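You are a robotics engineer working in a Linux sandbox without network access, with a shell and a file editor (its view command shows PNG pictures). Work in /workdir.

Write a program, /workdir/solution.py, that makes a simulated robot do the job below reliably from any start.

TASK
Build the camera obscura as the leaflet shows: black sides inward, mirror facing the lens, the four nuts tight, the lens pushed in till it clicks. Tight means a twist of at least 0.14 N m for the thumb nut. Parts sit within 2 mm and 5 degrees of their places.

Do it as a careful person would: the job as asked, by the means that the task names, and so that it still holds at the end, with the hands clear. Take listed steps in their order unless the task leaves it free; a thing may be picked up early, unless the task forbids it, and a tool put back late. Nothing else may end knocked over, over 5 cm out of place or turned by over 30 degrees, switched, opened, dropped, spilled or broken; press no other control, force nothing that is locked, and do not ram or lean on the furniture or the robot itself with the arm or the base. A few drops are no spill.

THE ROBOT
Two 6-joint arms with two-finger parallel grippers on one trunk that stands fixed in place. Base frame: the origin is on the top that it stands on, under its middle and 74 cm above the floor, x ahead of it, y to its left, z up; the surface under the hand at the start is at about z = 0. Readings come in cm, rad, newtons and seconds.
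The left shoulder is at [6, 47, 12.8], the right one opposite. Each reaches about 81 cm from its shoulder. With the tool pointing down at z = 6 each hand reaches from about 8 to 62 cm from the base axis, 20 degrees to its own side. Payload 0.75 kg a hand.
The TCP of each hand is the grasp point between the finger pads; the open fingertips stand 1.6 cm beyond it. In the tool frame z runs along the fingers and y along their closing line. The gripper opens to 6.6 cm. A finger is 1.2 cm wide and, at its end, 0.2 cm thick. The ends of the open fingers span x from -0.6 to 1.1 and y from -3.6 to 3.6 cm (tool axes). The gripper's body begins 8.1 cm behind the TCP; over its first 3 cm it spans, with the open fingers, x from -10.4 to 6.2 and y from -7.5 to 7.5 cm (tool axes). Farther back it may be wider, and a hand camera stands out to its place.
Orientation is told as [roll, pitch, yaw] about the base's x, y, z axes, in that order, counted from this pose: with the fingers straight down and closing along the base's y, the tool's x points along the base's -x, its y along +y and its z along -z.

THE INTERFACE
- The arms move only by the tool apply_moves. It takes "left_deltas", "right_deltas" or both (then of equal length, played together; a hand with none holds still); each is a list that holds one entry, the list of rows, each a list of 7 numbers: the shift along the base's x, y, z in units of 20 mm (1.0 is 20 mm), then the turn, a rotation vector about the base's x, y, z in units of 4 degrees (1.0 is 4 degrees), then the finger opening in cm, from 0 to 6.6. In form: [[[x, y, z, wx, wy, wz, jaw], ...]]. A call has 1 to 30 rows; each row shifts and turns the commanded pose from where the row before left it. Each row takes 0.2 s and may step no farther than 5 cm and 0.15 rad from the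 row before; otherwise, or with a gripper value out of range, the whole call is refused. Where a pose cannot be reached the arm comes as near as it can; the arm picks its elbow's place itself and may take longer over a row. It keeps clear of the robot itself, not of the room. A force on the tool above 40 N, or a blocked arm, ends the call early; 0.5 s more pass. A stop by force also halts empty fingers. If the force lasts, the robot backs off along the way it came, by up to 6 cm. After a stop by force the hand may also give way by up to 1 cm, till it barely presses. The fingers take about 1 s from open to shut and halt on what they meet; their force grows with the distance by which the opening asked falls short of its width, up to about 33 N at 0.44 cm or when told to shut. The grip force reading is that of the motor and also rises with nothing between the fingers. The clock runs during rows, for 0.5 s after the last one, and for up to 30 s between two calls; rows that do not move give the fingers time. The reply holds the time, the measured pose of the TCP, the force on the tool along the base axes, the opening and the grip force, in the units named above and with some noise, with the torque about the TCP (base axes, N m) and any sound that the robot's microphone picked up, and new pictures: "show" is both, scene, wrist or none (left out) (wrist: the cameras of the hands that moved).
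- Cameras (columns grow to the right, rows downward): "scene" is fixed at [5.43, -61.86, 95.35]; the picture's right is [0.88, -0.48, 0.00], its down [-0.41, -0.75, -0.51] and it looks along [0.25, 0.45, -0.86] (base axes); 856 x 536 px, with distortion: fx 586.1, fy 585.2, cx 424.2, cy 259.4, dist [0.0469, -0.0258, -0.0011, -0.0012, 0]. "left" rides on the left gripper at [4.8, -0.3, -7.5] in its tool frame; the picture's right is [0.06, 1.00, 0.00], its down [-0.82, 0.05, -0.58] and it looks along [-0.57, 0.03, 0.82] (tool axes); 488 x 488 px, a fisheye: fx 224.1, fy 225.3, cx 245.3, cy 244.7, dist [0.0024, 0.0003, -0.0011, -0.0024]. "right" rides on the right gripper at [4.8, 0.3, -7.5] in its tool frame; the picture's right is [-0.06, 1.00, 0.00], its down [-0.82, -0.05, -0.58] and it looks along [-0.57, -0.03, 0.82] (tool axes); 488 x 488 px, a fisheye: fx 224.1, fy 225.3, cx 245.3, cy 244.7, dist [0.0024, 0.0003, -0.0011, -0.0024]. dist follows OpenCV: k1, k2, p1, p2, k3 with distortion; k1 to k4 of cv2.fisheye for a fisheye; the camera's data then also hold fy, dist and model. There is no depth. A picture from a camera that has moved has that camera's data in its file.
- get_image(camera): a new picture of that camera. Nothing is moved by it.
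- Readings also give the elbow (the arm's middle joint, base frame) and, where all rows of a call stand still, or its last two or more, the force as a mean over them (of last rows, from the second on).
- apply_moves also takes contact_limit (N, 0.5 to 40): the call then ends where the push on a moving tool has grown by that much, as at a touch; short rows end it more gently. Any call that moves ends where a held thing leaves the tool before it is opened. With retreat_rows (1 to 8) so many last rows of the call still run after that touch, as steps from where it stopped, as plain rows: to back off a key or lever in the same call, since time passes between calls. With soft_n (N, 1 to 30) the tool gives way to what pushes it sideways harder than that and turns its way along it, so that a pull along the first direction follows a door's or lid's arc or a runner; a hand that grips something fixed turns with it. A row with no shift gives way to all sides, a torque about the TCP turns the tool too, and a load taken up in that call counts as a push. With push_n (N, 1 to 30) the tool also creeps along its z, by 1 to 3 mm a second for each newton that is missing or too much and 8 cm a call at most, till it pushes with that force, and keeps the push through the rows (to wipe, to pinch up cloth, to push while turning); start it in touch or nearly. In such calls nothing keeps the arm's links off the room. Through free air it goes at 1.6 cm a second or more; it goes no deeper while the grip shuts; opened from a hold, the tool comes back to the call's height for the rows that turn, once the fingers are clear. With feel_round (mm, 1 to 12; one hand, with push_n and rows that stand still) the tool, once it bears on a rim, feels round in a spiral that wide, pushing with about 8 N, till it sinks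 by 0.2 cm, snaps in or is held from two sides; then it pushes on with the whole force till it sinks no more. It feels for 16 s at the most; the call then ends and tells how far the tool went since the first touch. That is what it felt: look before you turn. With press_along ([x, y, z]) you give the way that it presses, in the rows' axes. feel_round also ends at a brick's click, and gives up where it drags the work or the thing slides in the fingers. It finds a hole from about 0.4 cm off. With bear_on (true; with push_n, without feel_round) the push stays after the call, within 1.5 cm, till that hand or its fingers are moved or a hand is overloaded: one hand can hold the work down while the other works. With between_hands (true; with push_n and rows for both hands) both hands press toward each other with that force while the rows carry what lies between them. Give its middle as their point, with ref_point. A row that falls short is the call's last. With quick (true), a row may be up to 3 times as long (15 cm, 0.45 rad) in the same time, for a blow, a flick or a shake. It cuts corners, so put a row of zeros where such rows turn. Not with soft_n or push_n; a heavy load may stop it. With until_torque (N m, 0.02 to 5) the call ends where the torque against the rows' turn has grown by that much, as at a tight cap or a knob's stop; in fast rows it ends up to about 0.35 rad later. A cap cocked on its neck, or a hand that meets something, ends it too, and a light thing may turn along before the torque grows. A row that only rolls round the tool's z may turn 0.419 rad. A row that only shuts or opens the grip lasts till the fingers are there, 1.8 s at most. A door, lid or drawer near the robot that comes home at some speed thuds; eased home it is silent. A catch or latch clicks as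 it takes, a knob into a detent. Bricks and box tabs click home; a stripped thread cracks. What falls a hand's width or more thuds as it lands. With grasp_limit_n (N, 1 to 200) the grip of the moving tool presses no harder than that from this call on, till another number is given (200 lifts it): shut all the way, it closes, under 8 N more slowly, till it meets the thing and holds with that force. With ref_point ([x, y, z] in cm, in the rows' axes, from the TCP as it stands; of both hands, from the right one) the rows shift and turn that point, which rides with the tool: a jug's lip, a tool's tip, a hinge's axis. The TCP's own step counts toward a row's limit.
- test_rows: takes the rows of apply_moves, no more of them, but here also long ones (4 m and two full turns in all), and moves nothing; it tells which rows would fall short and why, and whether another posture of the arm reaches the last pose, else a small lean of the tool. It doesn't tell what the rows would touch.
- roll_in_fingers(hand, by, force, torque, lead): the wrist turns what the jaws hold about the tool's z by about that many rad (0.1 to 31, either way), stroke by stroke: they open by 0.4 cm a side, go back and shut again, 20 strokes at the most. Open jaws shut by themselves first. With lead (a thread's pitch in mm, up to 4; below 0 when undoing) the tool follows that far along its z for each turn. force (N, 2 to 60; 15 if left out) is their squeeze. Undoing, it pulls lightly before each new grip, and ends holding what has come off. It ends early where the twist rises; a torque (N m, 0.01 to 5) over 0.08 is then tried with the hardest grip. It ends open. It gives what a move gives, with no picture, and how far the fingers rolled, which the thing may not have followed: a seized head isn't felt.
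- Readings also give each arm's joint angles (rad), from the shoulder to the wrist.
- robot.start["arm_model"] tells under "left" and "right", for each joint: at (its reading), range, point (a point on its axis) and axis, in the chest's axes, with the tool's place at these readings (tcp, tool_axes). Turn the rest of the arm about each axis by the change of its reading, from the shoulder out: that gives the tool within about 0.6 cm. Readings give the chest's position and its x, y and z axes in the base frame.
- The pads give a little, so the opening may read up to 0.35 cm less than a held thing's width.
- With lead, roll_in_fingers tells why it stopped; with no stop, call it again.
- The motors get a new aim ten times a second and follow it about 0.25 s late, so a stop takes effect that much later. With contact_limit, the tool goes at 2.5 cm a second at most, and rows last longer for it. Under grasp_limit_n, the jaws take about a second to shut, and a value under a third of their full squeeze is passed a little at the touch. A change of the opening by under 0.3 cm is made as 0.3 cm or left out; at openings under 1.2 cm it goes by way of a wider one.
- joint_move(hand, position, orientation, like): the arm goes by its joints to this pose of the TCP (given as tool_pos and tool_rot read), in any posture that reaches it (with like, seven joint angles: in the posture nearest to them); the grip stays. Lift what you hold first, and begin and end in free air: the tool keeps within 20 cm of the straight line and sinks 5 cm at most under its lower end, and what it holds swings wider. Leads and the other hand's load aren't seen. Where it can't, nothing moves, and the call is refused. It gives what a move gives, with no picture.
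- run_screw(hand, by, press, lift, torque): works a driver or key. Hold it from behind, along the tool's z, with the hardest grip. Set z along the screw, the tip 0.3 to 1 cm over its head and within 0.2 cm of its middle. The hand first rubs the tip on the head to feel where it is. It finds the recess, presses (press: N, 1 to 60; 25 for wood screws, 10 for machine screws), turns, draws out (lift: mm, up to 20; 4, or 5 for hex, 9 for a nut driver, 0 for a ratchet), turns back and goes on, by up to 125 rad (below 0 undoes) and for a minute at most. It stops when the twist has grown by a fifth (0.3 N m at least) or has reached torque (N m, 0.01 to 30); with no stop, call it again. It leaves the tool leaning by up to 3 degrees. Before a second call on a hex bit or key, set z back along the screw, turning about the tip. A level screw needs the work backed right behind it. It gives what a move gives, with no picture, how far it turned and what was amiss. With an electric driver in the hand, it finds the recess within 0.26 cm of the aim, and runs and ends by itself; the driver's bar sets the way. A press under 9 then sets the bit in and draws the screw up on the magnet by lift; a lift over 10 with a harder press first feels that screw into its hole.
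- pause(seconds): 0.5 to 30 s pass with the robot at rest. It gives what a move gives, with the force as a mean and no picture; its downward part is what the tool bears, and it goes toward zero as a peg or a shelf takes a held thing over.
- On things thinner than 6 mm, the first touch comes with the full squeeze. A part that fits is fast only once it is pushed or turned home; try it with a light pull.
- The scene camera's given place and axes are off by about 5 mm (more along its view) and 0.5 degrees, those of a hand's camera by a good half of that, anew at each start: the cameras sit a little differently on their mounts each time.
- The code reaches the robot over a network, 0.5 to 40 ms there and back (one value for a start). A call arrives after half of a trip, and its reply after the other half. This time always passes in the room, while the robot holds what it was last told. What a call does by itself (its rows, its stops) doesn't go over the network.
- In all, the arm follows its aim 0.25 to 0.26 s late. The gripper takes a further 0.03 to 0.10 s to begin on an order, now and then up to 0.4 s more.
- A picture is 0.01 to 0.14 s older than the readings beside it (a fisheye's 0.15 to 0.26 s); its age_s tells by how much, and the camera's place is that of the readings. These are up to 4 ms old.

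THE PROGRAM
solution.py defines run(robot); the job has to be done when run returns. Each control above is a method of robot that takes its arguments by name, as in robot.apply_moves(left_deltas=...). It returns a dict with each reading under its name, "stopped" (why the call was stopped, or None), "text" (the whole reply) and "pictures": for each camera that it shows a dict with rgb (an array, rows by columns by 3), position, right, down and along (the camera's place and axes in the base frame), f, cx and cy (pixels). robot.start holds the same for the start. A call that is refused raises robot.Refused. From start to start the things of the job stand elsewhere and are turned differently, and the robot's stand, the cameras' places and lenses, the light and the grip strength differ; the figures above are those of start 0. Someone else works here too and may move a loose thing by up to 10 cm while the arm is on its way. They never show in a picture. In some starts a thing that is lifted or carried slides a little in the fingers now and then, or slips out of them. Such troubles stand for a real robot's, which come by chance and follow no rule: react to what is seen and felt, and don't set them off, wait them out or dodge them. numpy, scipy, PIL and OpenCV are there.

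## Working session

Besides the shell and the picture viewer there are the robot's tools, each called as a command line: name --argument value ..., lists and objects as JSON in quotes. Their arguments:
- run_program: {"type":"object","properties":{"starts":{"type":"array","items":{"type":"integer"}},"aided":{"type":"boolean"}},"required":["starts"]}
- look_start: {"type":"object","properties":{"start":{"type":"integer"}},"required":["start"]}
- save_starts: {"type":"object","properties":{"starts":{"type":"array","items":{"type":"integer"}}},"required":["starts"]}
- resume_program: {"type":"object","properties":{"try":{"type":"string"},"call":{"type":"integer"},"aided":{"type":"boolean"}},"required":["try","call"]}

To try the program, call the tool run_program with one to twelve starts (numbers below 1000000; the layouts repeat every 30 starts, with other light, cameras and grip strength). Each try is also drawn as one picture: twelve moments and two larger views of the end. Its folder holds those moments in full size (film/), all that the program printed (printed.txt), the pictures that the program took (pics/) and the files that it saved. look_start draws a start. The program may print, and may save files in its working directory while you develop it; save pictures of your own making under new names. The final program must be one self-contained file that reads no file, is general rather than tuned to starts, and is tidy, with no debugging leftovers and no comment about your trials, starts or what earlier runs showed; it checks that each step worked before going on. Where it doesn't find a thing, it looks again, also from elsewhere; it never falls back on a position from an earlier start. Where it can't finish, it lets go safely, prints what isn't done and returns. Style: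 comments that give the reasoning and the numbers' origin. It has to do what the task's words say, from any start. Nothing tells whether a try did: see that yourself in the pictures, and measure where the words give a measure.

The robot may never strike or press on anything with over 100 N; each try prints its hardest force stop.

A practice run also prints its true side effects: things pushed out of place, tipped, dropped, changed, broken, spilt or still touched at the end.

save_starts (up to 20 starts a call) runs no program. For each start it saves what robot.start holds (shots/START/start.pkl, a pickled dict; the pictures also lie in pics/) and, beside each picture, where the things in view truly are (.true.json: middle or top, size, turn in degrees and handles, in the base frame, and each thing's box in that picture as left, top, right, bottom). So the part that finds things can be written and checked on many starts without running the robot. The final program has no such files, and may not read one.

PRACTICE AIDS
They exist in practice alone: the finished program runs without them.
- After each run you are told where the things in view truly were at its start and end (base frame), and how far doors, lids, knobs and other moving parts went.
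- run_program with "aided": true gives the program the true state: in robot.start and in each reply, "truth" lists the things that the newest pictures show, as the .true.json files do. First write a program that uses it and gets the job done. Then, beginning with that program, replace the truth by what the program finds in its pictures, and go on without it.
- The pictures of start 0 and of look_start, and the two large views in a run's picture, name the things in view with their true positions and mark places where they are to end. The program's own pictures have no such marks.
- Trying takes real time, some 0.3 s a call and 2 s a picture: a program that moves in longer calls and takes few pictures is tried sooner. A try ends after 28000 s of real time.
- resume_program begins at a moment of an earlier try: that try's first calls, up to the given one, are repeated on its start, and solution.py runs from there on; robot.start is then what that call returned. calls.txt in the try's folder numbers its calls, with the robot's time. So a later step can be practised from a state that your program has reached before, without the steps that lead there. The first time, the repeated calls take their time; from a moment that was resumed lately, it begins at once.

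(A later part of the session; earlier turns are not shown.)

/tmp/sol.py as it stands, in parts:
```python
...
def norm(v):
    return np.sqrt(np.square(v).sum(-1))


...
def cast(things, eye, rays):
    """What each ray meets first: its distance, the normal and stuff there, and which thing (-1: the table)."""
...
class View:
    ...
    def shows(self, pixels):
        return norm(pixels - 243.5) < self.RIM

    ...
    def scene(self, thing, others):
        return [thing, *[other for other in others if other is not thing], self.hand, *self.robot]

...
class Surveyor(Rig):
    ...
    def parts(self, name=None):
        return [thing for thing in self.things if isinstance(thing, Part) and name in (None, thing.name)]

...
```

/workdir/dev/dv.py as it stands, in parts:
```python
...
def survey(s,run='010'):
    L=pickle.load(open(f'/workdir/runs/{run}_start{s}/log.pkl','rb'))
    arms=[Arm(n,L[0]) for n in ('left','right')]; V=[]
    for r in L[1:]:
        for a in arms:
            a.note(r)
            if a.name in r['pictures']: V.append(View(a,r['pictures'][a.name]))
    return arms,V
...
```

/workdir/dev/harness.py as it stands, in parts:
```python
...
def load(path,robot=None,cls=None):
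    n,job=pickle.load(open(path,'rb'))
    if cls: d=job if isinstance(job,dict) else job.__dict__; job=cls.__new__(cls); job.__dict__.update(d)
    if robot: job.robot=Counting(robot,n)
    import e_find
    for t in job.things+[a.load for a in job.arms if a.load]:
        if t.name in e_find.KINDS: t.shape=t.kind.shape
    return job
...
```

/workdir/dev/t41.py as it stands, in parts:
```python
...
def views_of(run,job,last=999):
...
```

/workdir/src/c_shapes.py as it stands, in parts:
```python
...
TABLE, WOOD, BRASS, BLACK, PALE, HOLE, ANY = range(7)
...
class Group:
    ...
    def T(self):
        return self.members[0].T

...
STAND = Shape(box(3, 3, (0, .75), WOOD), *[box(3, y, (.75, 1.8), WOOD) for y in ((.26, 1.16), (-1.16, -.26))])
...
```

```bash
cd /workdir; cat src/h_plan.py
```

```text
from g_survey import *

# ---------------------------------------------------------------- grasps and seats

PADS = (0, 0, 1)  # the point of the tool that is brought to a part
LEANS = (0, 15, -15, 30, -30, 45, -45, 60, -60)  # about the closing line, which keeps the pads flat on a part's faces


def pinch(x, y, z, yaw=0, lean=0):
    """The tool in a part's frame, its pads round x, y and its fingertips down to z. At yaw 0 they close along y."""
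    tool = flat(x, y, yaw * DEG) @ DOWN @ about(1, lean * DEG) @ shift(z=-1)
    return shift(z=z - at(tool, [(-.23, 0, TIP), (.76, 0, TIP)])[:, 2].min()) @ tool


class Handling:
    """How a kind of part is taken: its width there, the opening to come with, how far it rises to get free, and its grasps.

    places lists x, y, z, yaw and a cost; each also counts with the hand turned half round, and at each lean. Those of
    makeshifts, and the leans that suit a fallen part, serve only to lay it elsewhere. twins are the turns that leave it the same.
    spare is how much wider than the part the fingers open to leave it.
    """

    def __init__(self, width, opening, rise, places, twins=(EYE,), makeshifts=(), spare=1.3):
        def grasps(places, leans):
            return [(pinch(x, y, z, yaw + half, lean), cost) for x, y, z, yaw, cost in places for half in halves for lean in leans]

        self.width, self.opening, self.rise, self.loose, self.twins = width, opening, rise, min(width + spare, OPEN), twins
        halves = (0,) if any(np.allclose(twin, about(2, np.pi)) for twin in twins) else (0, 180)
        self.grasps, self.makeshifts = grasps(places, LEANS), grasps(places, (90, -90, 50, -50)) + grasps(makeshifts, LEANS)


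def turns(axis, step):
    return [about(axis, angle * DEG) for angle in range(0, 360, step)]


END_FOR_END = frame((0, 0, 8), turn(np.pi * unit(np.array([1, 1, 0]))))  # of a post, which swaps its two grooves
HANDLING = {
    "mirror block": Handling(5.4, OPEN, 2, [(1, 0, 1.6, 0, 0)], makeshifts=[(0, 0, .15, 90, 2)]),
    "post": Handling(2.2, 4, 2, [(0, 0, z, yaw, cost) for yaw in (0, 90) for z, cost in ((2.5, 0), (5.4, .6))], (EYE, END_FOR_END),
                     [(0, 0, 5.4, yaw, 1) for yaw in (45, 135)]),
    "side panel": Handling(.4, 2.4, 2.5, [(0, 0, 3.5, 0, 0), (0, 0, 5.2, 0, .4)]),
    "end panel": Handling(.4, 2.4, 2.5, [(0, 0, 3.5, 0, 0), (0, 0, 5.2, 0, .4)]),
    "lens board": Handling(.4, 2.4, 2.5, [(0, 0, 6, 0, 0)]),
    "top plate": Handling(1.8, 3.6, 2, [(KNOB, 0, 1.15, yaw, 0) for yaw in range(0, 180, 30)]),
    "nut": Handling(2, 3.8, 2, [(0, 0, .2, 0, 0)], turns(2, 30)),
    "screen": Handling(5.8, OPEN, 2, [(0, 0, .65, 0, 0)], turns(2, 90)),
    "hood": Handling(.27, 2.2, 2, [(-3.46, 0, 3.1, 90, 0), (-1.3, 3.46, 3, 0, .3), (-1.3, -3.46, 3, 0, .3)], spare=2.9),
    "lens": Handling(3.7, 5.4, 3, [(-1.7, 0, -.7, 0, 0)], turns(0, 15))}


class Gate:
    """A rim on the way into a seat: the part's height when it rests on it, and how the part is held to pass it.

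    ways are the shifts and turns of the part in which the opening is sought, each of the size of a stroke, and corner is
    the point of it that has to pass.
    """

    def __init__(self, level, ways, pose=EYE, corner=(0, 0, 0)):
        self.level, self.ways, self.pose, self.corner = level, np.array(ways), pose, np.array(corner)

    def reversed(self):
        """The same gate for a part that goes in the other end first."""
        half, signs = about(2, np.pi), np.array([-1, -1, 1])
        return Gate(self.level, self.ways * np.tile(signs, 2), half @ self.pose @ half, self.corner * signs)


STROKE = .5  # the soft joints follow about half of such a quick stroke
X, Y, Z, _, _, YAW = STROKE * np.eye(6)


def grooves(half, tilt):
    """A panel goes in askew: one corner first and only half into its groove, then, pushed along, the other one.

    So each corner has to find its groove in one direction only.
    """
    askew, drop = about(1, tilt * DEG), half * np.sin(tilt * DEG)
    return [Gate(PANEL_HEIGHT + drop, [Y, X / 3], shift(-.12) @ askew, (half, 0, 0)),
            Gate(PANEL_HEIGHT - drop, [(Y - YAW / half) / 2, X / 3], shift(.15) @ askew, (-half, 0, 0))]


class Seat:
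    """Where a part belongs on the base, the gates by which it comes in, and how far it is left to drop at the end."""

    def __init__(self, name, T, gates, out=(0, 0, 1), drop=0.):
        self.name, self.frames, self.gates, self.drop = name, [T @ twin for twin in HANDLING[name].twins], gates, drop
        self.out, self.depth = np.array(out, float), gates[0].level


TOP = POCKET + 8  # of the posts and panels
DECK = TOP + .8  # of the top plate
ROD_STEP = 10.3  # a rod is thinner above this height
ASKEW = about(1, -2.5 * DEG) @ about(0, 2 * DEG)
# The leaflet's steps in their order; the seats of one step may be filled in any order.
STEPS = [
    [Seat("mirror block", shift(WINDOW, 0, FLOOR), [Gate(.4, [X, Y, YAW / 15])])],
    [Seat("post", flat(*place, yaw * DEG, POCKET), [Gate(ROD_TOP - POCKET, [X, Y]), Gate(ROD_STEP - POCKET, [X, Y])], drop=FLOOR - POCKET)
     for place, yaw in zip(RODS, (180, 90, 0, -90))],
    [Seat("side panel", flat(0, y, yaw * DEG, FLOOR), grooves(6.55, 3.5)) for y, yaw in ((-4.3, 0), (4.3, 180))],
    [Seat("end panel", flat(7.2, 0, 90 * DEG, FLOOR), grooves(3.65, 5.5))],
    [Seat("lens board", flat(-7.2, 0, -90 * DEG, FLOOR), grooves(3.65, 5.5))],
    [Seat("top plate", shift(z=TOP), [  # askew, so that it meets the rods one by one
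        *[Gate(ROD_TOP - TOP + rise, [X, Y, YAW / 20], ASKEW) for rise in (.46, -.16)], Gate(ROD_STEP - TOP, [X, Y, YAW / 20])])],
    [Seat("nut", shift(*place, DECK), [Gate(ROD_TOP - DECK, [X, Y])]) for place in RODS],
    [Seat("screen", shift(WINDOW, 0, DECK), [Gate(.52, [X, Y, YAW / 15])])],
    [Seat("hood", shift(WINDOW, 0, DECK), [Gate(level, [X, Y, YAW / 15]) for level in (1.4, .52)])],
    [Seat("lens", shift(-8.4, 0, FLOOR + BORE), [Gate(1.18, [Y, Z])], out=(-1, 0, 0))]]


FOOTHOLDS = [(7.1, 0), (-3.9, 3.1), (-3.9, -3.1), (4.4, 4.7), (4.4, -4.7)]  # bare spots on the top plate, by the hood and the nuts
GUARD = 2.2  # the robot itself may refuse to bring a palm nearer than this to an arm's foot
RELAY = 2.5  # what it costs to put a part down on the way; an easy carry costs 0, a poor one about 5


class Goal:
    """A frame for a part, and the way out from there till it is free: in a seat, or in some pose on the table."""

    def __init__(self, T, away, seat=None, kind=None):
        self.T, self.away, self.seat, self.kind = T, np.array(away, float), seat, kind


Carry = collections.namedtuple("Carry", "cost arm grasp start goal", defaults=[np.inf] + [None] * 4)


def awkwardness(bend, lean, seat):
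    """Of an elbow bent so little, and of fingers at this angle to the way in. A seat needs a steadier arm than the table."""
    if seat is None:
        return (np.maximum(0, 50 * DEG - bend) / (15 * DEG)) ** 2 + (lean / (55 * DEG)) ** 2 + np.where(lean > 65 * DEG, np.inf, 0)
    # A nut is run down by rolling the hand, so the fingers have to stand along its axis.
    slant = np.where(lean > (.05 if seat.name == "nut" else 80 * DEG), np.inf, (lean / (30 * DEG)) ** 2)
    return (np.maximum(0, 60 * DEG - bend) / (11 * DEG)) ** 2 + slant


def leverage(arm, frames, away):
    """The cost of a level push across the arm. The waist stalls at about 10 N m, so 25 N can be had up to a lever of 40 cm."""
    return (np.maximum(0, np.abs(np.cross(frames[..., :3, 3] - arm.shoulder, unit(away))[..., 2]) - 32) / 7) ** 2


def rough_costs(arm, frames, tool, away, seat=None):
    """About how awkward it is to have the tool so in each of these frames and to move it away, judged by the wrist's distance alone."""
    wrists, away = frames[:, :3, :3] @ at(tool, (0, 0, -HAND)) + frames[:, :3, 3] - arm.shoulder, np.asarray(away, float)
    far, upper = np.maximum(norm(wrists), norm(wrists + away)), np.hypot(ELBOW_OUT, UPPER_ARM)
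    bend = np.arccos(np.clip((far ** 2 - upper ** 2 - FOREARM ** 2) / (2 * upper * FOREARM), -1, 1))
    lean = np.arccos(np.clip(-(frames[:, :3, :3] @ tool[:3, 2] * unit(away)).sum(1), -1, 1))
    return awkwardness(bend, lean, seat) + leverage(arm, frames, away) + np.where((bend < 18 * DEG) | (bend > 150 * DEG), np.inf, 0)


def rough_goal_costs(arm, grasp, goals):
    return rough_costs(arm, np.array([goal.T for goal in goals]), grasp, np.array([goal.away for goal in goals]), goals[0].seat)


def cheapest(*choices):
    return min(choices, key=lambda choice: choice[0])


class Planner(Surveyor):
    grudges = collections.Counter()  # what a failure has added to the cost of an arm's grasp

    def goals(self, seats):
        return [Goal(self.base.T @ T, self.base.T[:3, :3] @ seat.out * (seat.depth + 1), seat) for seat in seats for T in seat.frames]

    def on_base(self, T):
        return (np.abs(at(inv(self.base.T), T[:3, 3])[:2]) < BASE.high[:2]).all()

    def starts(self, part, T):
        """The frames in which the part can be taken from T. From the base it has to rise clear of the rods."""
        handling = HANDLING[part.name]
        rise = max(handling.rise, self.on_base(T) * (ROD_TOP + 1 - lowest(Thing(part.shape, T))))
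        return [Goal(T @ twin, (0, 0, rise)) for twin in handling.twins]

    def stretch(self, arm, grasp, goal):
        """How awkward it is to have the part at that goal, and to move it away."""
        tool = goal.T @ grasp
        lean = np.arccos(np.clip(-tool[:3, 2] @ unit(goal.away), -1, 1))
        if awkwardness(np.pi, lean, goal.seat) == np.inf:
            return np.inf
        near, far = arm.angles(tool), arm.angles(shift(*goal.away) @ tool)
        if max(strain(near), strain(far)) == np.inf or abs(near[5] - far[5]) > 1:
            return np.inf
        twisted = (max(0, abs(near[3]) - .9) / .5) ** 2 + (abs(near[5]) > 2.8)
        return float(awkwardness(min(near[2], far[2]) - STRAIGHT, lean, goal.seat) + leverage(arm, goal.T, goal.away)) + twisted

    def tightness(self, arm, tool, gap, part, goal):
        """What it costs to have the hand there, by how near it comes to things. The part lies at that goal."""
        fingers, palm = hand_parts(tool, gap)
        palm.shape = ROLLING_PALM if goal.seat and part.name == "nut" else PALM
        upper, fore = arm_parts(arm, arm.angles(tool))
        others = [thing for thing in self.things if thing is not part] + self.fixed
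        loose = [thing for thing in others if thing not in self.built and thing.name != "stand"]
        room = min(clearance([palm, fore], others + [Thing(part.shape, goal.T)], min(2, lowest(palm))), clearance([palm], [upper], 2),
                   clearance([fingers], loose, 2) + .3, 6 * clearance([fingers], others, .4), 12 * lowest(fingers))
        guarded = 2 + GUARD - clearance([Thing(PALM, tool)], [thing for thing in self.fixed if thing.name == "foot"], 2 + GUARD)
        return (2 - room) ** 2 + guarded ** 2 if room > .6 else np.inf

    def easiest(self, part, arm, grasp, goals, gap):
        """The cost of the best of these goals, with the room for the hand, and that goal."""
        best, rough = (np.inf, None), rough_goal_costs(arm, grasp, goals)
        for k in rough.argsort():
            if rough[k] >= best[0] - .2:
                break
            cost = self.stretch(arm, grasp, goals[k])
            if cost < best[0] - .2:
                best = cheapest(best, (cost + self.tightness(arm, goals[k].T @ grasp, gap, part, goals[k]), goals[k]))
        return best

    def plan(self, part, T, goals, grasps=None):
        """The easiest way to carry the part from T to one of the goals."""
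        handling, starts, best = HANDLING[part.name], self.starts(part, T), Carry()
        holds = [(cost + self.grudges[arm, grasp.tobytes()], arm, grasp) for arm in self.arms for grasp, cost in grasps or handling.grasps]
        choices = [(cost + rough_goal_costs(arm, grasp, starts).min() + rough_goal_costs(arm, grasp, goals).min(), cost, arm, grasp)
                   for cost, arm, grasp in holds]
        for least, cost, arm, grasp in sorted(choices, key=lambda choice: choice[0]):
            if least >= best.cost - .2:
                break
            taking, start = self.easiest(part, arm, grasp, starts, handling.opening)
            placing, goal = self.easiest(part, arm, grasp, goals, handling.loose) if start else (np.inf, None)
            best = cheapest(best, Carry(cost + taking + placing, arm, grasp, start, goal))
        return best

    def holds(self, part, goals, gap, grasps=None):
        """Each arm and grasp that can have the part at one of these goals, with its cost."""
        found = [(arm, grasp, cost + self.easiest(part, arm, grasp, goals, gap)[0])
                 for arm in self.arms for grasp, cost in grasps or HANDLING[part.name].grasps]
        return [hold for hold in found if hold[2] < np.inf]

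    def spots(self, part, kind, firsts, lasts, obstacles):
        """Frames on the table for the part in the pose of that kind, each with about what it costs to come with one of the
        first holds and to go on with one of the last. The fingers need room round it, and the palm at a height of 11 cm."""
        places = np.stack(np.meshgrid(np.arange(-2., 50, 2), np.arange(-50., 51, 2), 0.), -1).reshape(-1, 3)
        low, middle, high = [np.min([thing.shape.distance(at(inv(thing.T), places + [0, 0, z])) for thing in obstacles], 0) for z in (.7, 5, 11)]
        spare = np.minimum(low, middle) - norm(at(kind.rest, part.shape.skin)[:, :2]).max()
        costs = np.repeat(((np.maximum(0, 7 - spare) / 4) ** 2 + (np.maximum(0, 12 - high) / 2) ** 2)[spare > 2.5], 12)
        spots = np.tile([about(2, yaw) @ kind.rest for yaw in np.arange(12) * np.pi / 6], (len(costs) // 12, 1, 1))
        spots[:, :3, 3] += np.repeat(places[spare > 2.5], 12, 0)
        twins = HANDLING[part.name].twins
        for holds, twins in ((firsts, [EYE]), (lasts, twins[::len(twins) // 12 + 1])):
            upright = [(arm, twin @ grasp, cost) for arm, grasp, cost in holds for twin in twins if (kind.rest @ twin @ grasp)[2, 2] < -.4]
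            costs = costs + np.min([costs + np.inf] + [cost + rough_costs(arm, spots, tool, (0, 0, 2)) for arm, tool, cost in upright], 0)
        return spots, costs

    def empty_stands(self, panel):
        """The ways to put a panel into any stand that holds none."""
        empty = [thing for thing in self.things if thing.shape is STAND
                 and all(norm((part.T - thing.T)[:2, 3]) > 1.5 for part in self.parts())]
        return [Goal(stand.T @ about(2, yaw) @ panel.kind.rest, panel.home.away, kind=panel.kind) for stand in empty for yaw in (0, np.pi)]

    def upright_spots(self, part, holds):
        """The easiest free spots on which to stand the part upright with one of these holds."""
        kind = KINDS[part.name]
        spots, costs = self.spots(part, kind, holds, holds, [thing for thing in self.things + self.fixed if thing is not part])
        return [Goal(spot, (0, 0, HANDLING[part.name].rise), kind=kind) for spot in spots[costs.argsort()[:200]]]

    def relay(self, part, goals, keep_off=(), onward=None):
        """The easiest first carry to a free spot from which the part gets to a goal, with the cost of both carries.
        onward are the grasps for the second carry, if not the usual ones."""
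        handling, best = HANDLING[part.name], Carry()
        obstacles = [thing for thing in self.things + self.fixed if thing is not part] + list(keep_off)
        kinds = [kind for kind in dict.fromkeys((KINDS[part.name], part.kind, *TIPPED[part.name][:1])) if not kind.stand]
        lasts = self.holds(part, goals, handling.loose, onward) if kinds else []
        for grasps in (handling.grasps, handling.makeshifts) if lasts else ():
            firsts = [] if best.arm else self.holds(part, self.starts(part, part.T), handling.opening, grasps)
            for kind in kinds if firsts else ():
                spots, costs = self.spots(part, kind, firsts, lasts, obstacles)
                for number in range(50):
                    if len(costs) and costs.min() < best.cost - RELAY - .3 and (number < 8 or not best.arm):
                        spot = spots[costs.argmin()]
                        costs[norm(spots[:, :2, 3] - spot[:2, 3]) < 3] = np.inf
                        first = self.plan(part, part.T, [Goal(spot, (0, 0, handling.rise), kind=kind)], grasps)
                        second = self.plan(part, spot, goals, onward) if first.arm else first
                        best = cheapest(best, first._replace(cost=first.cost + RELAY + second.cost))
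        return best

    def righting(self, part):
        """For a fallen part that has to be put down twice on its way: a carry that stands it up, or lays it where it can be stood up."""
        handling = HANDLING[part.name]
        grasps = [(grasp, cost) for grasp, cost in handling.grasps + handling.makeshifts  # those that point down in both poses
                  if max((part.T @ handling.twins @ grasp)[:, 2, 2].min(), grasp[2, 2]) < -.55]
        goals = self.upright_spots(part, [(arm, *grasp) for arm in self.arms for grasp in grasps])
        carry = self.plan(part, part.T, goals, grasps) if grasps and goals else Carry()
        return self.relay(part, goals, onward=grasps) if grasps and goals and not carry.arm else carry

    def footholds(self, arm):
        """Poses in which this hand can press on the top plate with shut fingers, clear of the other one.

        The easiest come first, and those near the lens, which also keep the build from tipping.
        """
        choices, found = [], []
        for spot, yaw, lean, tilt in itertools.product(FOOTHOLDS, range(0, 360, 30), (0, 15, -15, 30, -30, 45, -45), (0, 15, -15)):
            tool = self.base.T @ flat(*spot, yaw * DEG, DECK) @ DOWN @ about(1, lean * DEG) @ about(0, tilt * DEG) @ shift(z=-TIP)
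            choices.append((strain(arm.angles(shift(z=3) @ tool)) + (lean ** 2 + tilt ** 2) / 400 + spot[0] / 5, tool))
        near = [thing for thing in self.things if thing.name not in ("top plate", "base")]
        for cost, tool in sorted(choices, key=lambda choice: choice[0]):
            blades, palm = hand_parts(tool, 0)
            if cost < np.inf and len(found) < 3 and arm.angles(tool) is not None and clearance([blades], near, .6) >= .6:
                if clearance([palm, arm_parts(arm, arm.angles(tool))[1]], near + self.robot_parts(arm), 2) >= 2:
                    found.append(tool)
        return found

    def next_carry(self, seats):
        """The part to take next for one of these seats, and how: the easiest pair of the pairing that is easiest as a whole."""
        parts = [part for part in self.parts(seats[0].name) if part not in self.built]
        carries = {(part, seat): self.plan(part, part.T, self.goals([seat])) for part in parts for seat in seats}
        dearest = 50 if parts[0].kind.stand is STAND else RELAY + 2  # a panel cannot be put down on the way
        pairing = min((list(zip(parts, order)) for order in itertools.permutations(seats)),
                      key=lambda pairs: sum(min(carries[pair].cost, dearest) for pair in pairs))
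        for part, seat in sorted(pairing, key=lambda pair: (not self.on_base(pair[0].T), carries[pair].cost)):
            carry = carries[part, seat]
            if carry.cost > RELAY + 1.5:
                carry = cheapest(carry, self.relay(part, self.goals(seats)))
            if not carry.arm and part.kind in TIPPED[part.name]:
                carry = self.righting(part)
            if carry.arm:
                return part, carry
        raise Stuck("there is no way to bring the " + seats[0].name + " to its seat")
```

```bash
cd /workdir; ls runs | tail -50 | tr '\n' ' '; grep -n "TINT" src/c_shapes.py; cat > dev/t60.py <<'E'
from t41 import *
import sys
def face_marks(views, part, known):
    out={WOOD:[],BLACK:[]}
    for view in views:
        if norm(part.middle-view.eye)>55: continue
        rays=view.rays(COARSE)
        _,normals,stuff,which=cast(view.scene(part,known),view.eye,rays)
        face=(which==0)&(np.abs(normals@part.T[:3,1])>.9)&(stuff!=BRASS)&(stuff!=ANY)&view.shows(COARSE)
        face=cv2.erode(face.reshape(163,163).astype(np.uint8),np.ones((3,3))).ravel()>0
        if face.sum()<8: continue
        x,y=COARSE[face].astype(int).T
        c=(np.median(view.rgb[y,x],0)+4)/(view.white+4)
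        s=int(np.median(stuff[face]))
        out[s].append((int(face.sum()),round(float(np.log(c[0]/c[1])),2),round(float(c[1]),2)))
    return out
for run in sys.argv[1:]:
    job=load(f'/workdir/runs/{run}/survey.pkl',None,J); views=views_of(run,job,32)
    for p in job.parts():
        if p.kind.stand is STAND:
            o=face_marks(views,p,job.things)
            f=lambda l:'n%d px%d red %.2f (%.2f..%.2f) light %.2f'%(len(l),sum(a[0] for a in l),np.average([a[1] for a in l],weights=[a[0]**.5 for a in l]),min(a[1] for a in l),max(a[1] for a in l),np.average([a[2] for a in l],weights=[a[0]**.5 for a in l])) if l else '-'
            print(run[4:],p.name[:4],'W',f(o[WOOD]),'| B',f(o[BLACK]))
E
cd dev; OPENBLAS_NUM_THREADS=1 python t60.py $(ls ../runs | grep ^065_start | grep -v png | head -6) > /tmp/o1.txt 2>&1 & cd /workdir/dev; OPENBLAS_NUM_THREADS=1 python t60.py $(ls ../runs | grep ^065_start | grep -v png| tail -6) > /tmp/o2.txt 2>&1; wait; cat /tmp/o1.txt /tmp/o2.txt
```

```text
060_start16 060_start17 060_start19 060_start20 060_start23 060_start25 060_start26 060_start27 060_start28 060_start29 061_start23 062_start30 062_start35 062_start36 062_start39 062_start41 062_start45 062_start47 062_start48 062_start50 062_start51 062_start53 062_start58 063_start60 063_start62 063_start65 063_start66 063_start67 063_start71 063_start73 063_start76 063_start77 063_start82 063_start83 063_start87 064_start66 064_start67 064_start83 065_start100 065_start102 065_start104 065_start109 065_start114 065_start115 065_start116 065_start119 065_start91 065_start93 065_start94 065_start98 7:TINT = np.array([[1, 1, 1], [.62, .42, .36], [.75, .6, .25], [.2, .21, .25], [.95, 1, 1.15], [.15, .1, .08], [0, 0, 0]])
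start100 side W n14 px1540 red 0.38 (0.29..0.42) light 0.40 | B -
start100 side W n2 px254 red 0.40 (0.37..0.42) light 0.39 | B n4 px556 red 0.06 (0.05..0.08) light 0.15
start100 end  W n6 px325 red 0.40 (0.35..0.42) light 0.40 | B -
start100 lens W n1 px14 red 0.42 (0.42..0.42) light 0.33 | B n2 px70 red 0.04 (0.03..0.05) light 0.15
start102 side W n4 px422 red 0.36 (0.30..0.41) light 0.41 | B n9 px642 red 0.03 (-0.03..0.07) light 0.12
start102 side W n12 px991 red 0.37 (0.31..0.41) light 0.42 | B -
start102 lens W n1 px22 red 0.34 (0.34..0.34) light 0.41 | B n5 px140 red 0.05 (0.05..0.06) light 0.13
start102 end  W n2 px65 red 0.37 (0.36..0.37) light 0.41 | B n3 px116 red -0.02 (-0.03..0.02) light 0.14
start104 side W n3 px238 red 0.35 (0.31..0.38) light 0.44 | B n5 px482 red 0.05 (0.03..0.07) light 0.14
start104 side W n4 px263 red 0.32 (0.23..0.35) light 0.44 | B n6 px352 red 0.00 (-0.01..0.01) light 0.15
start104 end  W n5 px206 red 0.38 (0.36..0.40) light 0.43 | B -
start104 lens W - | B n2 px64 red 0.01 (0.00..0.03) light 0.15
start109 side W n4 px354 red 0.36 (0.31..0.41) light 0.35 | B n3 px258 red 0.10 (0.08..0.13) light 0.11
start109 end  W n8 px427 red 0.40 (0.32..0.44) light 0.32 | B n1 px9 red -0.05 (-0.05..-0.05) light 0.12
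start109 side W n13 px845 red 0.37 (0.28..0.42) light 0.34 | B n1 px28 red 0.02 (0.02..0.02) light 0.12
start109 lens W - | B n2 px66 red 0.06 (0.02..0.08) light 0.10
start114 end  W n5 px282 red 0.39 (0.35..0.44) light 0.36 | B n2 px52 red -0.01 (-0.02..-0.01) light 0.15
start114 side W n3 px196 red 0.37 (0.29..0.42) light 0.41 | B n2 px63 red 0.07 (0.07..0.08) light 0.12
start114 side W - | B n2 px226 red 0.08 (0.07..0.10) light 0.14
start114 lens W n1 px21 red 0.35 (0.35..0.35) light 0.43 | B -
start115 side W n4 px355 red 0.36 (0.27..0.41) light 0.43 | B n4 px377 red 0.08 (0.06..0.09) light 0.14
start115 side W n7 px456 red 0.11 (0.09..0.13) light 0.14 | B n1 px30 red 0.34 (0.34..0.34) light 0.47
start115 end  W n10 px398 red 0.38 (0.32..0.41) light 0.39 | B n1 px28 red 0.03 (0.03..0.03) light 0.14
start115 lens W n3 px54 red 0.14 (0.12..0.15) light 0.14 | B -
start116 side W n6 px571 red 0.38 (0.28..0.42) light 0.41 | B n2 px112 red -0.02 (-0.03..0.00) light 0.16
start116 side W n1 px149 red 0.38 (0.38..0.38) light 0.40 | B n4 px186 red 0.02 (0.01..0.02) light 0.14
start116 lens W n2 px28 red 0.39 (0.39..0.39) light 0.37 | B n2 px64 red 0.04 (0.04..0.04) light 0.15
start116 end  W n4 px241 red 0.40 (0.36..0.42) light 0.41 | B n1 px30 red 0.01 (0.01..0.01) light 0.17
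start119 side W n13 px1425 red 0.39 (0.33..0.41) light 0.36 | B n3 px187 red 0.03 (0.03..0.04) light 0.13
start119 side W n5 px437 red 0.35 (0.28..0.39) light 0.42 | B n4 px178 red 0.05 (0.02..0.08) light 0.14
start119 end  W n12 px591 red 0.40 (0.30..0.44) light 0.38 | B -
start119 lens W n1 px16 red 0.40 (0.40..0.40) light 0.35 | B n3 px76 red 0.02 (-0.00..0.03) light 0.13
start91 side W n12 px1229 red 0.37 (0.23..0.43) light 0.43 | B -
start91 side W n5 px515 red 0.35 (0.27..0.42) light 0.46 | B n8 px410 red 0.10 (0.06..0.15) light 0.14
start91 end  W n6 px329 red 0.40 (0.35..0.42) light 0.40 | B -
start91 lens W n1 px18 red 0.36 (0.36..0.36) light 0.44 | B n4 px82 red 0.08 (0.07..0.09) light 0.16
start93 side W n12 px904 red 0.35 (0.29..0.39) light 0.38 | B n2 px193 red 0.00 (0.00..0.01) light 0.15
start93 side W n7 px322 red 0.32 (0.28..0.34) light 0.45 | B n4 px308 red 0.07 (0.05..0.10) light 0.12
start93 end  W n4 px212 red 0.39 (0.32..0.41) light 0.38 | B n1 px28 red -0.02 (-0.02..-0.02) light 0.15
start93 lens W - | B n1 px14 red 0.01 (0.01..0.01) light 0.14
start94 side W n9 px673 red 0.36 (0.30..0.41) light 0.39 | B -
start94 side W n5 px231 red 0.32 (0.26..0.36) light 0.47 | B n3 px135 red 0.05 (0.02..0.09) light 0.14
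start94 end  W n8 px363 red 0.40 (0.39..0.42) light 0.35 | B -
start94 lens W - | B n1 px15 red -0.05 (-0.05..-0.05) light 0.14
start98 side W n17 px1900 red 0.36 (0.24..0.42) light 0.40 | B n1 px11 red -0.01 (-0.01..-0.01) light 0.16
start98 end  W n3 px136 red 0.39 (0.34..0.41) light 0.39 | B n2 px97 red -0.02 (-0.04..-0.01) light 0.16
start98 side W n2 px134 red 0.34 (0.19..0.39) light 0.41 | B n4 px284 red 0.04 (0.02..0.06) light 0.14
start98 lens W n1 px14 red 0.38 (0.38..0.38) light 0.36 | B n3 px80 red 0.02 (0.02..0.03) light 0.14
```

```bash
cd /workdir; head -c 1500 runs/065_start119/log.txt | head -20; grep -n "def show" -A22 dev/harness.py | head -60; grep -n "roll \|nut \|found" runs/065_start119/log.txt | awk -F: '$1>0' | tail -75 | cut -c1-190
```

```text
seek 0 30 missing [] []
[survey] call 22 t=90 cpu=43
site (20 -4 -162) far 39 rough 22 exact 43 clear hood mi:r* mi:r0/0/82 po:l1/15/65 po:l1/15/55 po:l3/30/58 po:l3/30/60 si:l0/0/54 si:r4/30/53 en:l1/15/53 le:l1/15/54 to:r0/0/58 nu:r1/0/68 nu:r1/0/64 nu:r* nu:r1/0/89 nu:l* nu:l1/0/57 sc:r1/0/72 ho:r0/0/61 LE:r6/64/54 hold 3
site (21 -4 18) far 45 rough 24 exact 46 clear hood mi:r* mi:r0/0/70 po:l1/15/65 po:l1/15/64 po:l3/30/59 po:l* po:r1/15/91 si:l0/0/53 si:r3/30/51 en:l1/15/54 le:l2/15/51 to:r0/0/71 nu:r1/0/62 nu:r1/0/67 nu:r* nu:r1/0/88 nu:l* nu:l1/0/56 sc:r1/0/63 ho:r0/0/64 LE:r5/52/121 hold 3
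site (19 -2 -42) far 51 rough 26 exact 46 clear hood mi:r* mi:r0/0/76 po:l0/0/57 po:l0/0/74 po:l2/30/63 po:l4/30/45 si:l0/0/55 si:l1/15/55 en:l5/30/39 le:l0/0/63 to:r0/0/54 nu:r1/0/83 nu:r1/0/63 nu:r* nu:r1/0/59 nu:l* nu:l1/0/77 sc:r1/0/66 ho:r0/0/54 LE:r* LE:l4/33/116 hold 3
site (32 -1 -102) far 11 rough 26 exact 46 mi:r* mi:r0/0/60 po:l0/0/62 po:l2/15/50 po:l3/30/50 po:l* po:r1/15/73 si:l0/15/59 si:l3/30/49 en:l7/45/44 le:l0/15/62 to:r1/30/67 nu:r1/0/61 nu:r1/0/70 nu:l* nu:l1/0/65 nu:r* nu:l3/0/42 sc:r2/15/66 ho:r1/15/61 LE:r* LE:l4/52/81 hold 3
site (21 -5 -112) far 30 rough 26 exact 50 clear hood mi:r* mi:r0/0/86 po:l0/0/63 po:l0/15/57 po:l2/30/52 po:l* po:r1/15/85 si:l0/15/61 si:l5/30/52 en:l8/45/43 le:l0/15/64 to:r0/0/55 nu:r1/0/90 nu:r1/0/88 nu:l* nu:l1/0/67 nu:l* nu:l2/0/45 sc:r1/0/76 ho:r0/0/60 LE:r* LE:l4/45/102 hold 3
site (23 -7 178) far 33 rough 26 exact 44 clear hood59:    def show(s,tag,views,things,six=None):
60-        import dv,u,cv2
61-        from a_geo import DEG
62-        print(f'   {s.robot.n:3d} {tag}','' if six is None else 'mm %s deg %s'%(np.round(six[:3]*10,1),np.round(six[3:]/DEG,1)),flush=True)
63-        for view in views:
64-            others=[t for t in s.things+[a.load for a in s.arms] if t and t not in things]
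65-            im=dv.overlay(view,things,others,size=390); cv2.putText(im,f'{s.robot.n} {tag}',(3,14),0,.5,(255,0,255),1)
66-            k=len(glob.glob('dbg_*.png')); u.save(f'dbg_{k:03d}_{s.robot.n}.png',im)
67-
68-def quiet(f):
69-    """prints go to log.txt; only say() reaches the tool's reply"""
70-    def run(robot):
71-        import cv2; cv2.setNumThreads(1)
72-        out=sys.stdout; sys.stdout=open('log.txt','w',buffering=1)
73-        try: f(robot)
74-        except Exception as e:
75-            print(traceback.format_exc()); print(traceback.format_exc()[-200:],file=out)
76-            tb=e.__traceback__; job=None
77-            while tb:
78-                x=tb.tb_frame.f_locals.get('self'); job=x if 'arms' in getattr(x,'__dict__',()) else job; tb=tb.tb_next
79-            if job: save(job,'fail')
80-        finally:
81-            sys.stdout=out
663:   848 nut 0.23 0.80 mm [ -4.6 -11.4   0. ] deg [-0.  0. -0.]
664:   848 nut 0.80 mm [ -4.  -11.5   0. ] deg [-0.  0. -0.]
665:   nut in tool [-0.1   0.05  2.08] tips 0.52
666:   roll -2.85 q5 -2.846 h 0.31 off [0.32 1.99] T [-0.18, 0.01, -0.01] gap 3.20 grip 0.0 z (10.8, -82.0, 0) clock 1682.3 
667:   856 nut 0.25 0.18 mm [-0.1 -0.   0. ] deg [-0.  0. -0.]
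668:   856 nut 0.25 mm [-5.  -2.9  0. ] deg [-0.  0. -0.]
672:   858 found 0.59 mm [ 0.9 23.6  0.8] deg [ -0.1   0.1 -27.1]
673:   858 nut 0.80 mm [1.  0.3 0. ] deg [-0.  0. -0.]
674:   nut in tool [-0.06 -0.06  1.69] tips 0.20
675:   roll 2.85 q5 -1.711 h 0.03 off [-0.53 -0.91] T [-0.13, 0.08, -0.11] gap 2.01 grip 9.7 z (10.8, -126.0, 0) clock 1704.8 stopped in row 7 (right hand): the torque grew by the amount ask
676:   roll 0.00 q5 0.011 h 0.16 off [-2.87 -4.61] T [0.19, 0.01, 0.02] gap 3.20 grip 0.1 z (10.8, -126.0, 0) clock 1707.2 
677:   865 nut 0.70 mm [-0.9 -1.7 -0. ] deg [0. 0. 0.]
678:   nut in tool [-0.1  -0.    1.91] tips 0.41
679:   roll 0.00 q5 -0.010 h 0.12 off [-1.24 -0.99] T [0.17, -0.19, 0.16] gap 1.90 grip 32.9 z (10.8, -128.0, 0) clock 1712.9 
680:   roll 0.04 q5 0.031 h 0.13 off [-1.55 -1.19] T [0.26, -0.11, 0.16] gap 1.94 grip 32.7 z (10.8, -130.0, 0) clock 1714.0 
681:   roll 0.08 q5 0.064 h 0.12 off [-1.58 -1.18] T [-0.17, 0.12, 0.18] gap 1.94 grip 32.8 z (10.8, -132.0, 0) clock 1715.1 
682:   roll 0.12 q5 0.105 h 0.13 off [-1.68 -1.14] T [0.17, -0.23, 0.2] gap 1.94 grip 33.4 z (10.8, -134.0, 0) clock 1716.2 
683:   roll 0.16 q5 0.149 h 0.14 off [-2.05 -1.48] T [0.2, -0.1, 0.2] gap 1.94 grip 32.9 z (10.8, -136.0, 0) clock 1717.4 
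684:   roll 0.20 q5 0.183 h 0.14 off [-2.12 -1.46] T [-0.05, 0.09, 0.25] gap 1.94 grip 32.9 z (10.8, -138.0, 0) clock 1718.5 
685:nut r 1 True  0.51 tug 0.05 s5 s6 T 18 20 20 25 h 0.15 #879
686:   884 found 0.73 mm [0.1 1.2 0.2] deg [-0.   0.  -0.3]
687:  take nut left cost 3.7 lean 30 relay
688:   886 nut 0.61 mm [-0.3  1.1  0.3] deg [-0.  -0.   0.2]
690:   888 nut 0.49 mm [-0.5  0.4  0. ] deg [-0.  -0.   0.6]
692:   892 nut 0.25 mm [ 0.2 -0.6  0.1] deg [-0.  -0.   0.1]
693:   892 nut 0.24 0.25 mm [-0.  -0.1  0.1] deg [-0.  -0.  -0.1]
697:relay nut l [-2. 18.  1.] #902
698:  take nut left cost 0.6 lean 0 
699:   903 nut 0.74 mm [1.3 0.  0.2] deg [0.  0.  0.2]
701:   905 nut 0.67 mm [0.  0.3 0.2] deg [-0.   0.  -0.3]
703:   907 nut 0.51 mm [-0.2 -0.1  0.7] deg [-0.   0.  -0.3]
713:   roll 2.85 q5 2.829 h 0.14 off [-0.3   1.69] T [0.14, -0.04, 0.01] gap 1.94 grip 33.3 z (11.2, -87.0, 0) clock 1790.8 
714:   roll -2.85 q5 -2.836 h -0.14 off [-2.75  0.53] T [-0.16, 0.11, -0.02] gap 3.26 grip 0.8 z (11.2, -87.0, 0) clock 1798.5 
715:   924 nut 0.81 mm [ 0.4  3.2 -0. ] deg [ 0. -0.  0.]
716:   nut in tool [-0.12  0.04  1.44] tips 0.30
717:   roll 2.85 q5 2.832 h -0.14 off [-0.29 -2.54] T [0.16, -0.02, 0.05] gap 2.01 grip 4.7 z (11.1, -24.0, 0) clock 1807.2 
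718:   roll -2.85 q5 -2.828 h -0.17 off [-0.09 -2.9 ] T [-0.06, 0.07, 0.01] gap 3.23 grip 0.3 z (11.1, -25.0, 0) clock 1811.6 
719:   932 nut 0.82 mm [-2.2  0.8 -0. ] deg [-0. -0.  0.]
720:   nut in tool [-0.1  -0.06  1.54] tips 0.34
721:   roll 2.85 q5 2.830 h -0.12 off [ 1.95 -2.51] T [0.21, -0.02, 0.0] gap 2.01 grip 5.7 z (11.1, 16.0, 0) clock 1819.4 
722:   roll -2.85 q5 -2.757 h -0.07 off [-14.73  -7.59] T [-1.0, 0.84, -1.09] gap 3.13 grip 0.1 z (11.1, 38.0, 0) clock 1823.8 
723:   939 nut 0.81 mm [-5.   3.3 -0. ] deg [ 0. -0.  0.]
724:   nut in tool [ 0.01 -0.32  1.52] tips 0.26
725:   roll -2.85 q5 -2.835 h -0.02 off [-3.23  2.38] T [-0.25, 0.46, -0.9] gap 3.16 grip 0.0 z (11.1, 39.0, 0) clock 1831.0 
726:   947 nut 0.13 0.79 mm [ 5.8 18.5 -0. ] deg [ 0. -0.  0.]
727:   947 nut 0.79 mm [ 5.5 13.6 -0. ] deg [ 0. -0.  0.]
728:   nut in tool [0.09 0.12 1.58] tips 0.32
729:   roll -2.85 q5 -2.871 h 0.03 off [ 2.75 -0.28] T [0.16, 0.06, -0.01] gap 3.16 grip 0.2 z (11.1, 38.0, 0) clock 1838.5 
730:   955 nut 0.18 0.78 mm [11.4 13.7 -0. ] deg [ 0. -0. -0.]
731:   955 nut 0.78 mm [10.5 11.9 -0. ] deg [ 0. -0.  0.]
732:   nut in tool [-0.22  0.1   1.57] tips 0.31
733:   roll 2.85 q5 2.832 h -0.14 off [ 2.01 -3.79] T [0.15, 0.03, 0.03] gap 1.97 grip 3.8 z (11.0, 93.0, 0) clock 1847.6 
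734:   roll -2.85 q5 -2.839 h -0.14 off [ 0.67 -4.72] T [0.11, 0.12, -0.04] gap 3.16 grip 0.1 z (11.0, 93.0, 0) clock 1852.2 
735:   964 nut 0.79 mm [0.9 0.8 0. ] deg [ 0. -0. -0.]
736:   nut in tool [-0.02 -0.07  1.56] tips 0.23
737:   roll 2.85 q5 2.831 h -0.11 off [-0.31 -1.65] T [0.18, 0.05, 0.03] gap 2.01 grip 6.1 z (10.9, 137.0, 0) clock 1861.0 
738:   roll -2.85 q5 -2.840 h -0.12 off [-4.4  -4.65] T [0.09, 0.07, -0.02] gap 3.20 grip 0.1 z (10.9, 137.0, 0) clock 1865.4 
739:   973 nut 0.73 mm [-0.4  2.9 -0. ] deg [ 0. -0.  0.]
740:   nut in tool [-0.09 -0.03  1.63] tips 0.25
741:   roll 2.85 q5 2.835 h -0.12 off [ 0.5  -1.47] T [0.22, 0.03, 0.02] gap 2.01 grip 5.1 z (10.9, 179.0, 0) clock 1873.8 
742:   roll -2.85 q5 -2.844 h -0.09 off [-3.77 -4.37] T [0.01, -0.01, 0.06] gap 3.20 grip 0.1 z (10.9, 179.0, 0) clock 1878.3 
743:   980 nut 0.79 mm [-1.  2.  0.] deg [0. 0. 0.]
744:   nut in tool [-0.26  0.04  1.88] tips 0.42
745:   roll 2.85 q5 2.056 h -0.03 off [ 2.63 -0.71] T [-0.12, -0.07, -0.07] gap 2.01 grip 11.6 z (10.8, -94.0, 0) clock 1889.5 stopped in row 27 (left hand): the torque grew by the amount as
746:   roll 0.00 q5 -0.026 h 0.37 off [0.3  4.24] T [-0.13, -0.08, -0.03] gap 3.23 grip 0.1 z (10.8, -94.0, 0) clock 1892.1 
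747:   989 nut 0.48 mm [-0.2  0.1 -0. ] deg [-0. -0.  0.]
748:   nut in tool [-0.1  -0.08  1.74] tips 0.29
749:   roll 0.06 q5 0.044 h -0.06 off [-0.33  1.71] T [0.13, -0.05, 0.11] gap 1.94 grip 33.2 z (10.8, -96.0, 0) clock 1898.0 
750:   roll 0.10 q5 0.083 h -0.06 off [-0.27  1.7 ] T [0.13, -0.12, 0.19] gap 1.94 grip 33.1 z (10.8, -98.0, 0) clock 1899.1 
751:   roll 0.14 q5 0.118 h -0.06 off [-0.12  1.68] T [0.01, -0.15, 0.19] gap 1.94 grip 33.0 z (10.8, -100.0, 0) clock 1900.2 
752:   roll 0.18 q5 0.159 h -0.07 off [-0.19  1.81] T [0.08, -0.11, 0.2] gap 1.94 grip 33.1 z (10.8, -101.0, 0) clock 1901.3 
753:   roll 0.22 q5 0.198 h -0.07 off [-0.13  1.87] T [0.23, 0.02, 0.19] gap 1.94 grip 33.1 z (10.8, -101.0, 0) clock 1902.4 
754:nut l 1 True  0.30 tug 0.01 s5 T 19 19 20 19 h -0.08 #1002
758:   1007 found 0.14 mm [ 2.  -0.6  1.1] deg [-0.  -0.   1.3]
1025:   1239 found 0.52 mm [ 0.8  0.6 -0.4] deg [-0.   0.  -0.4]
```

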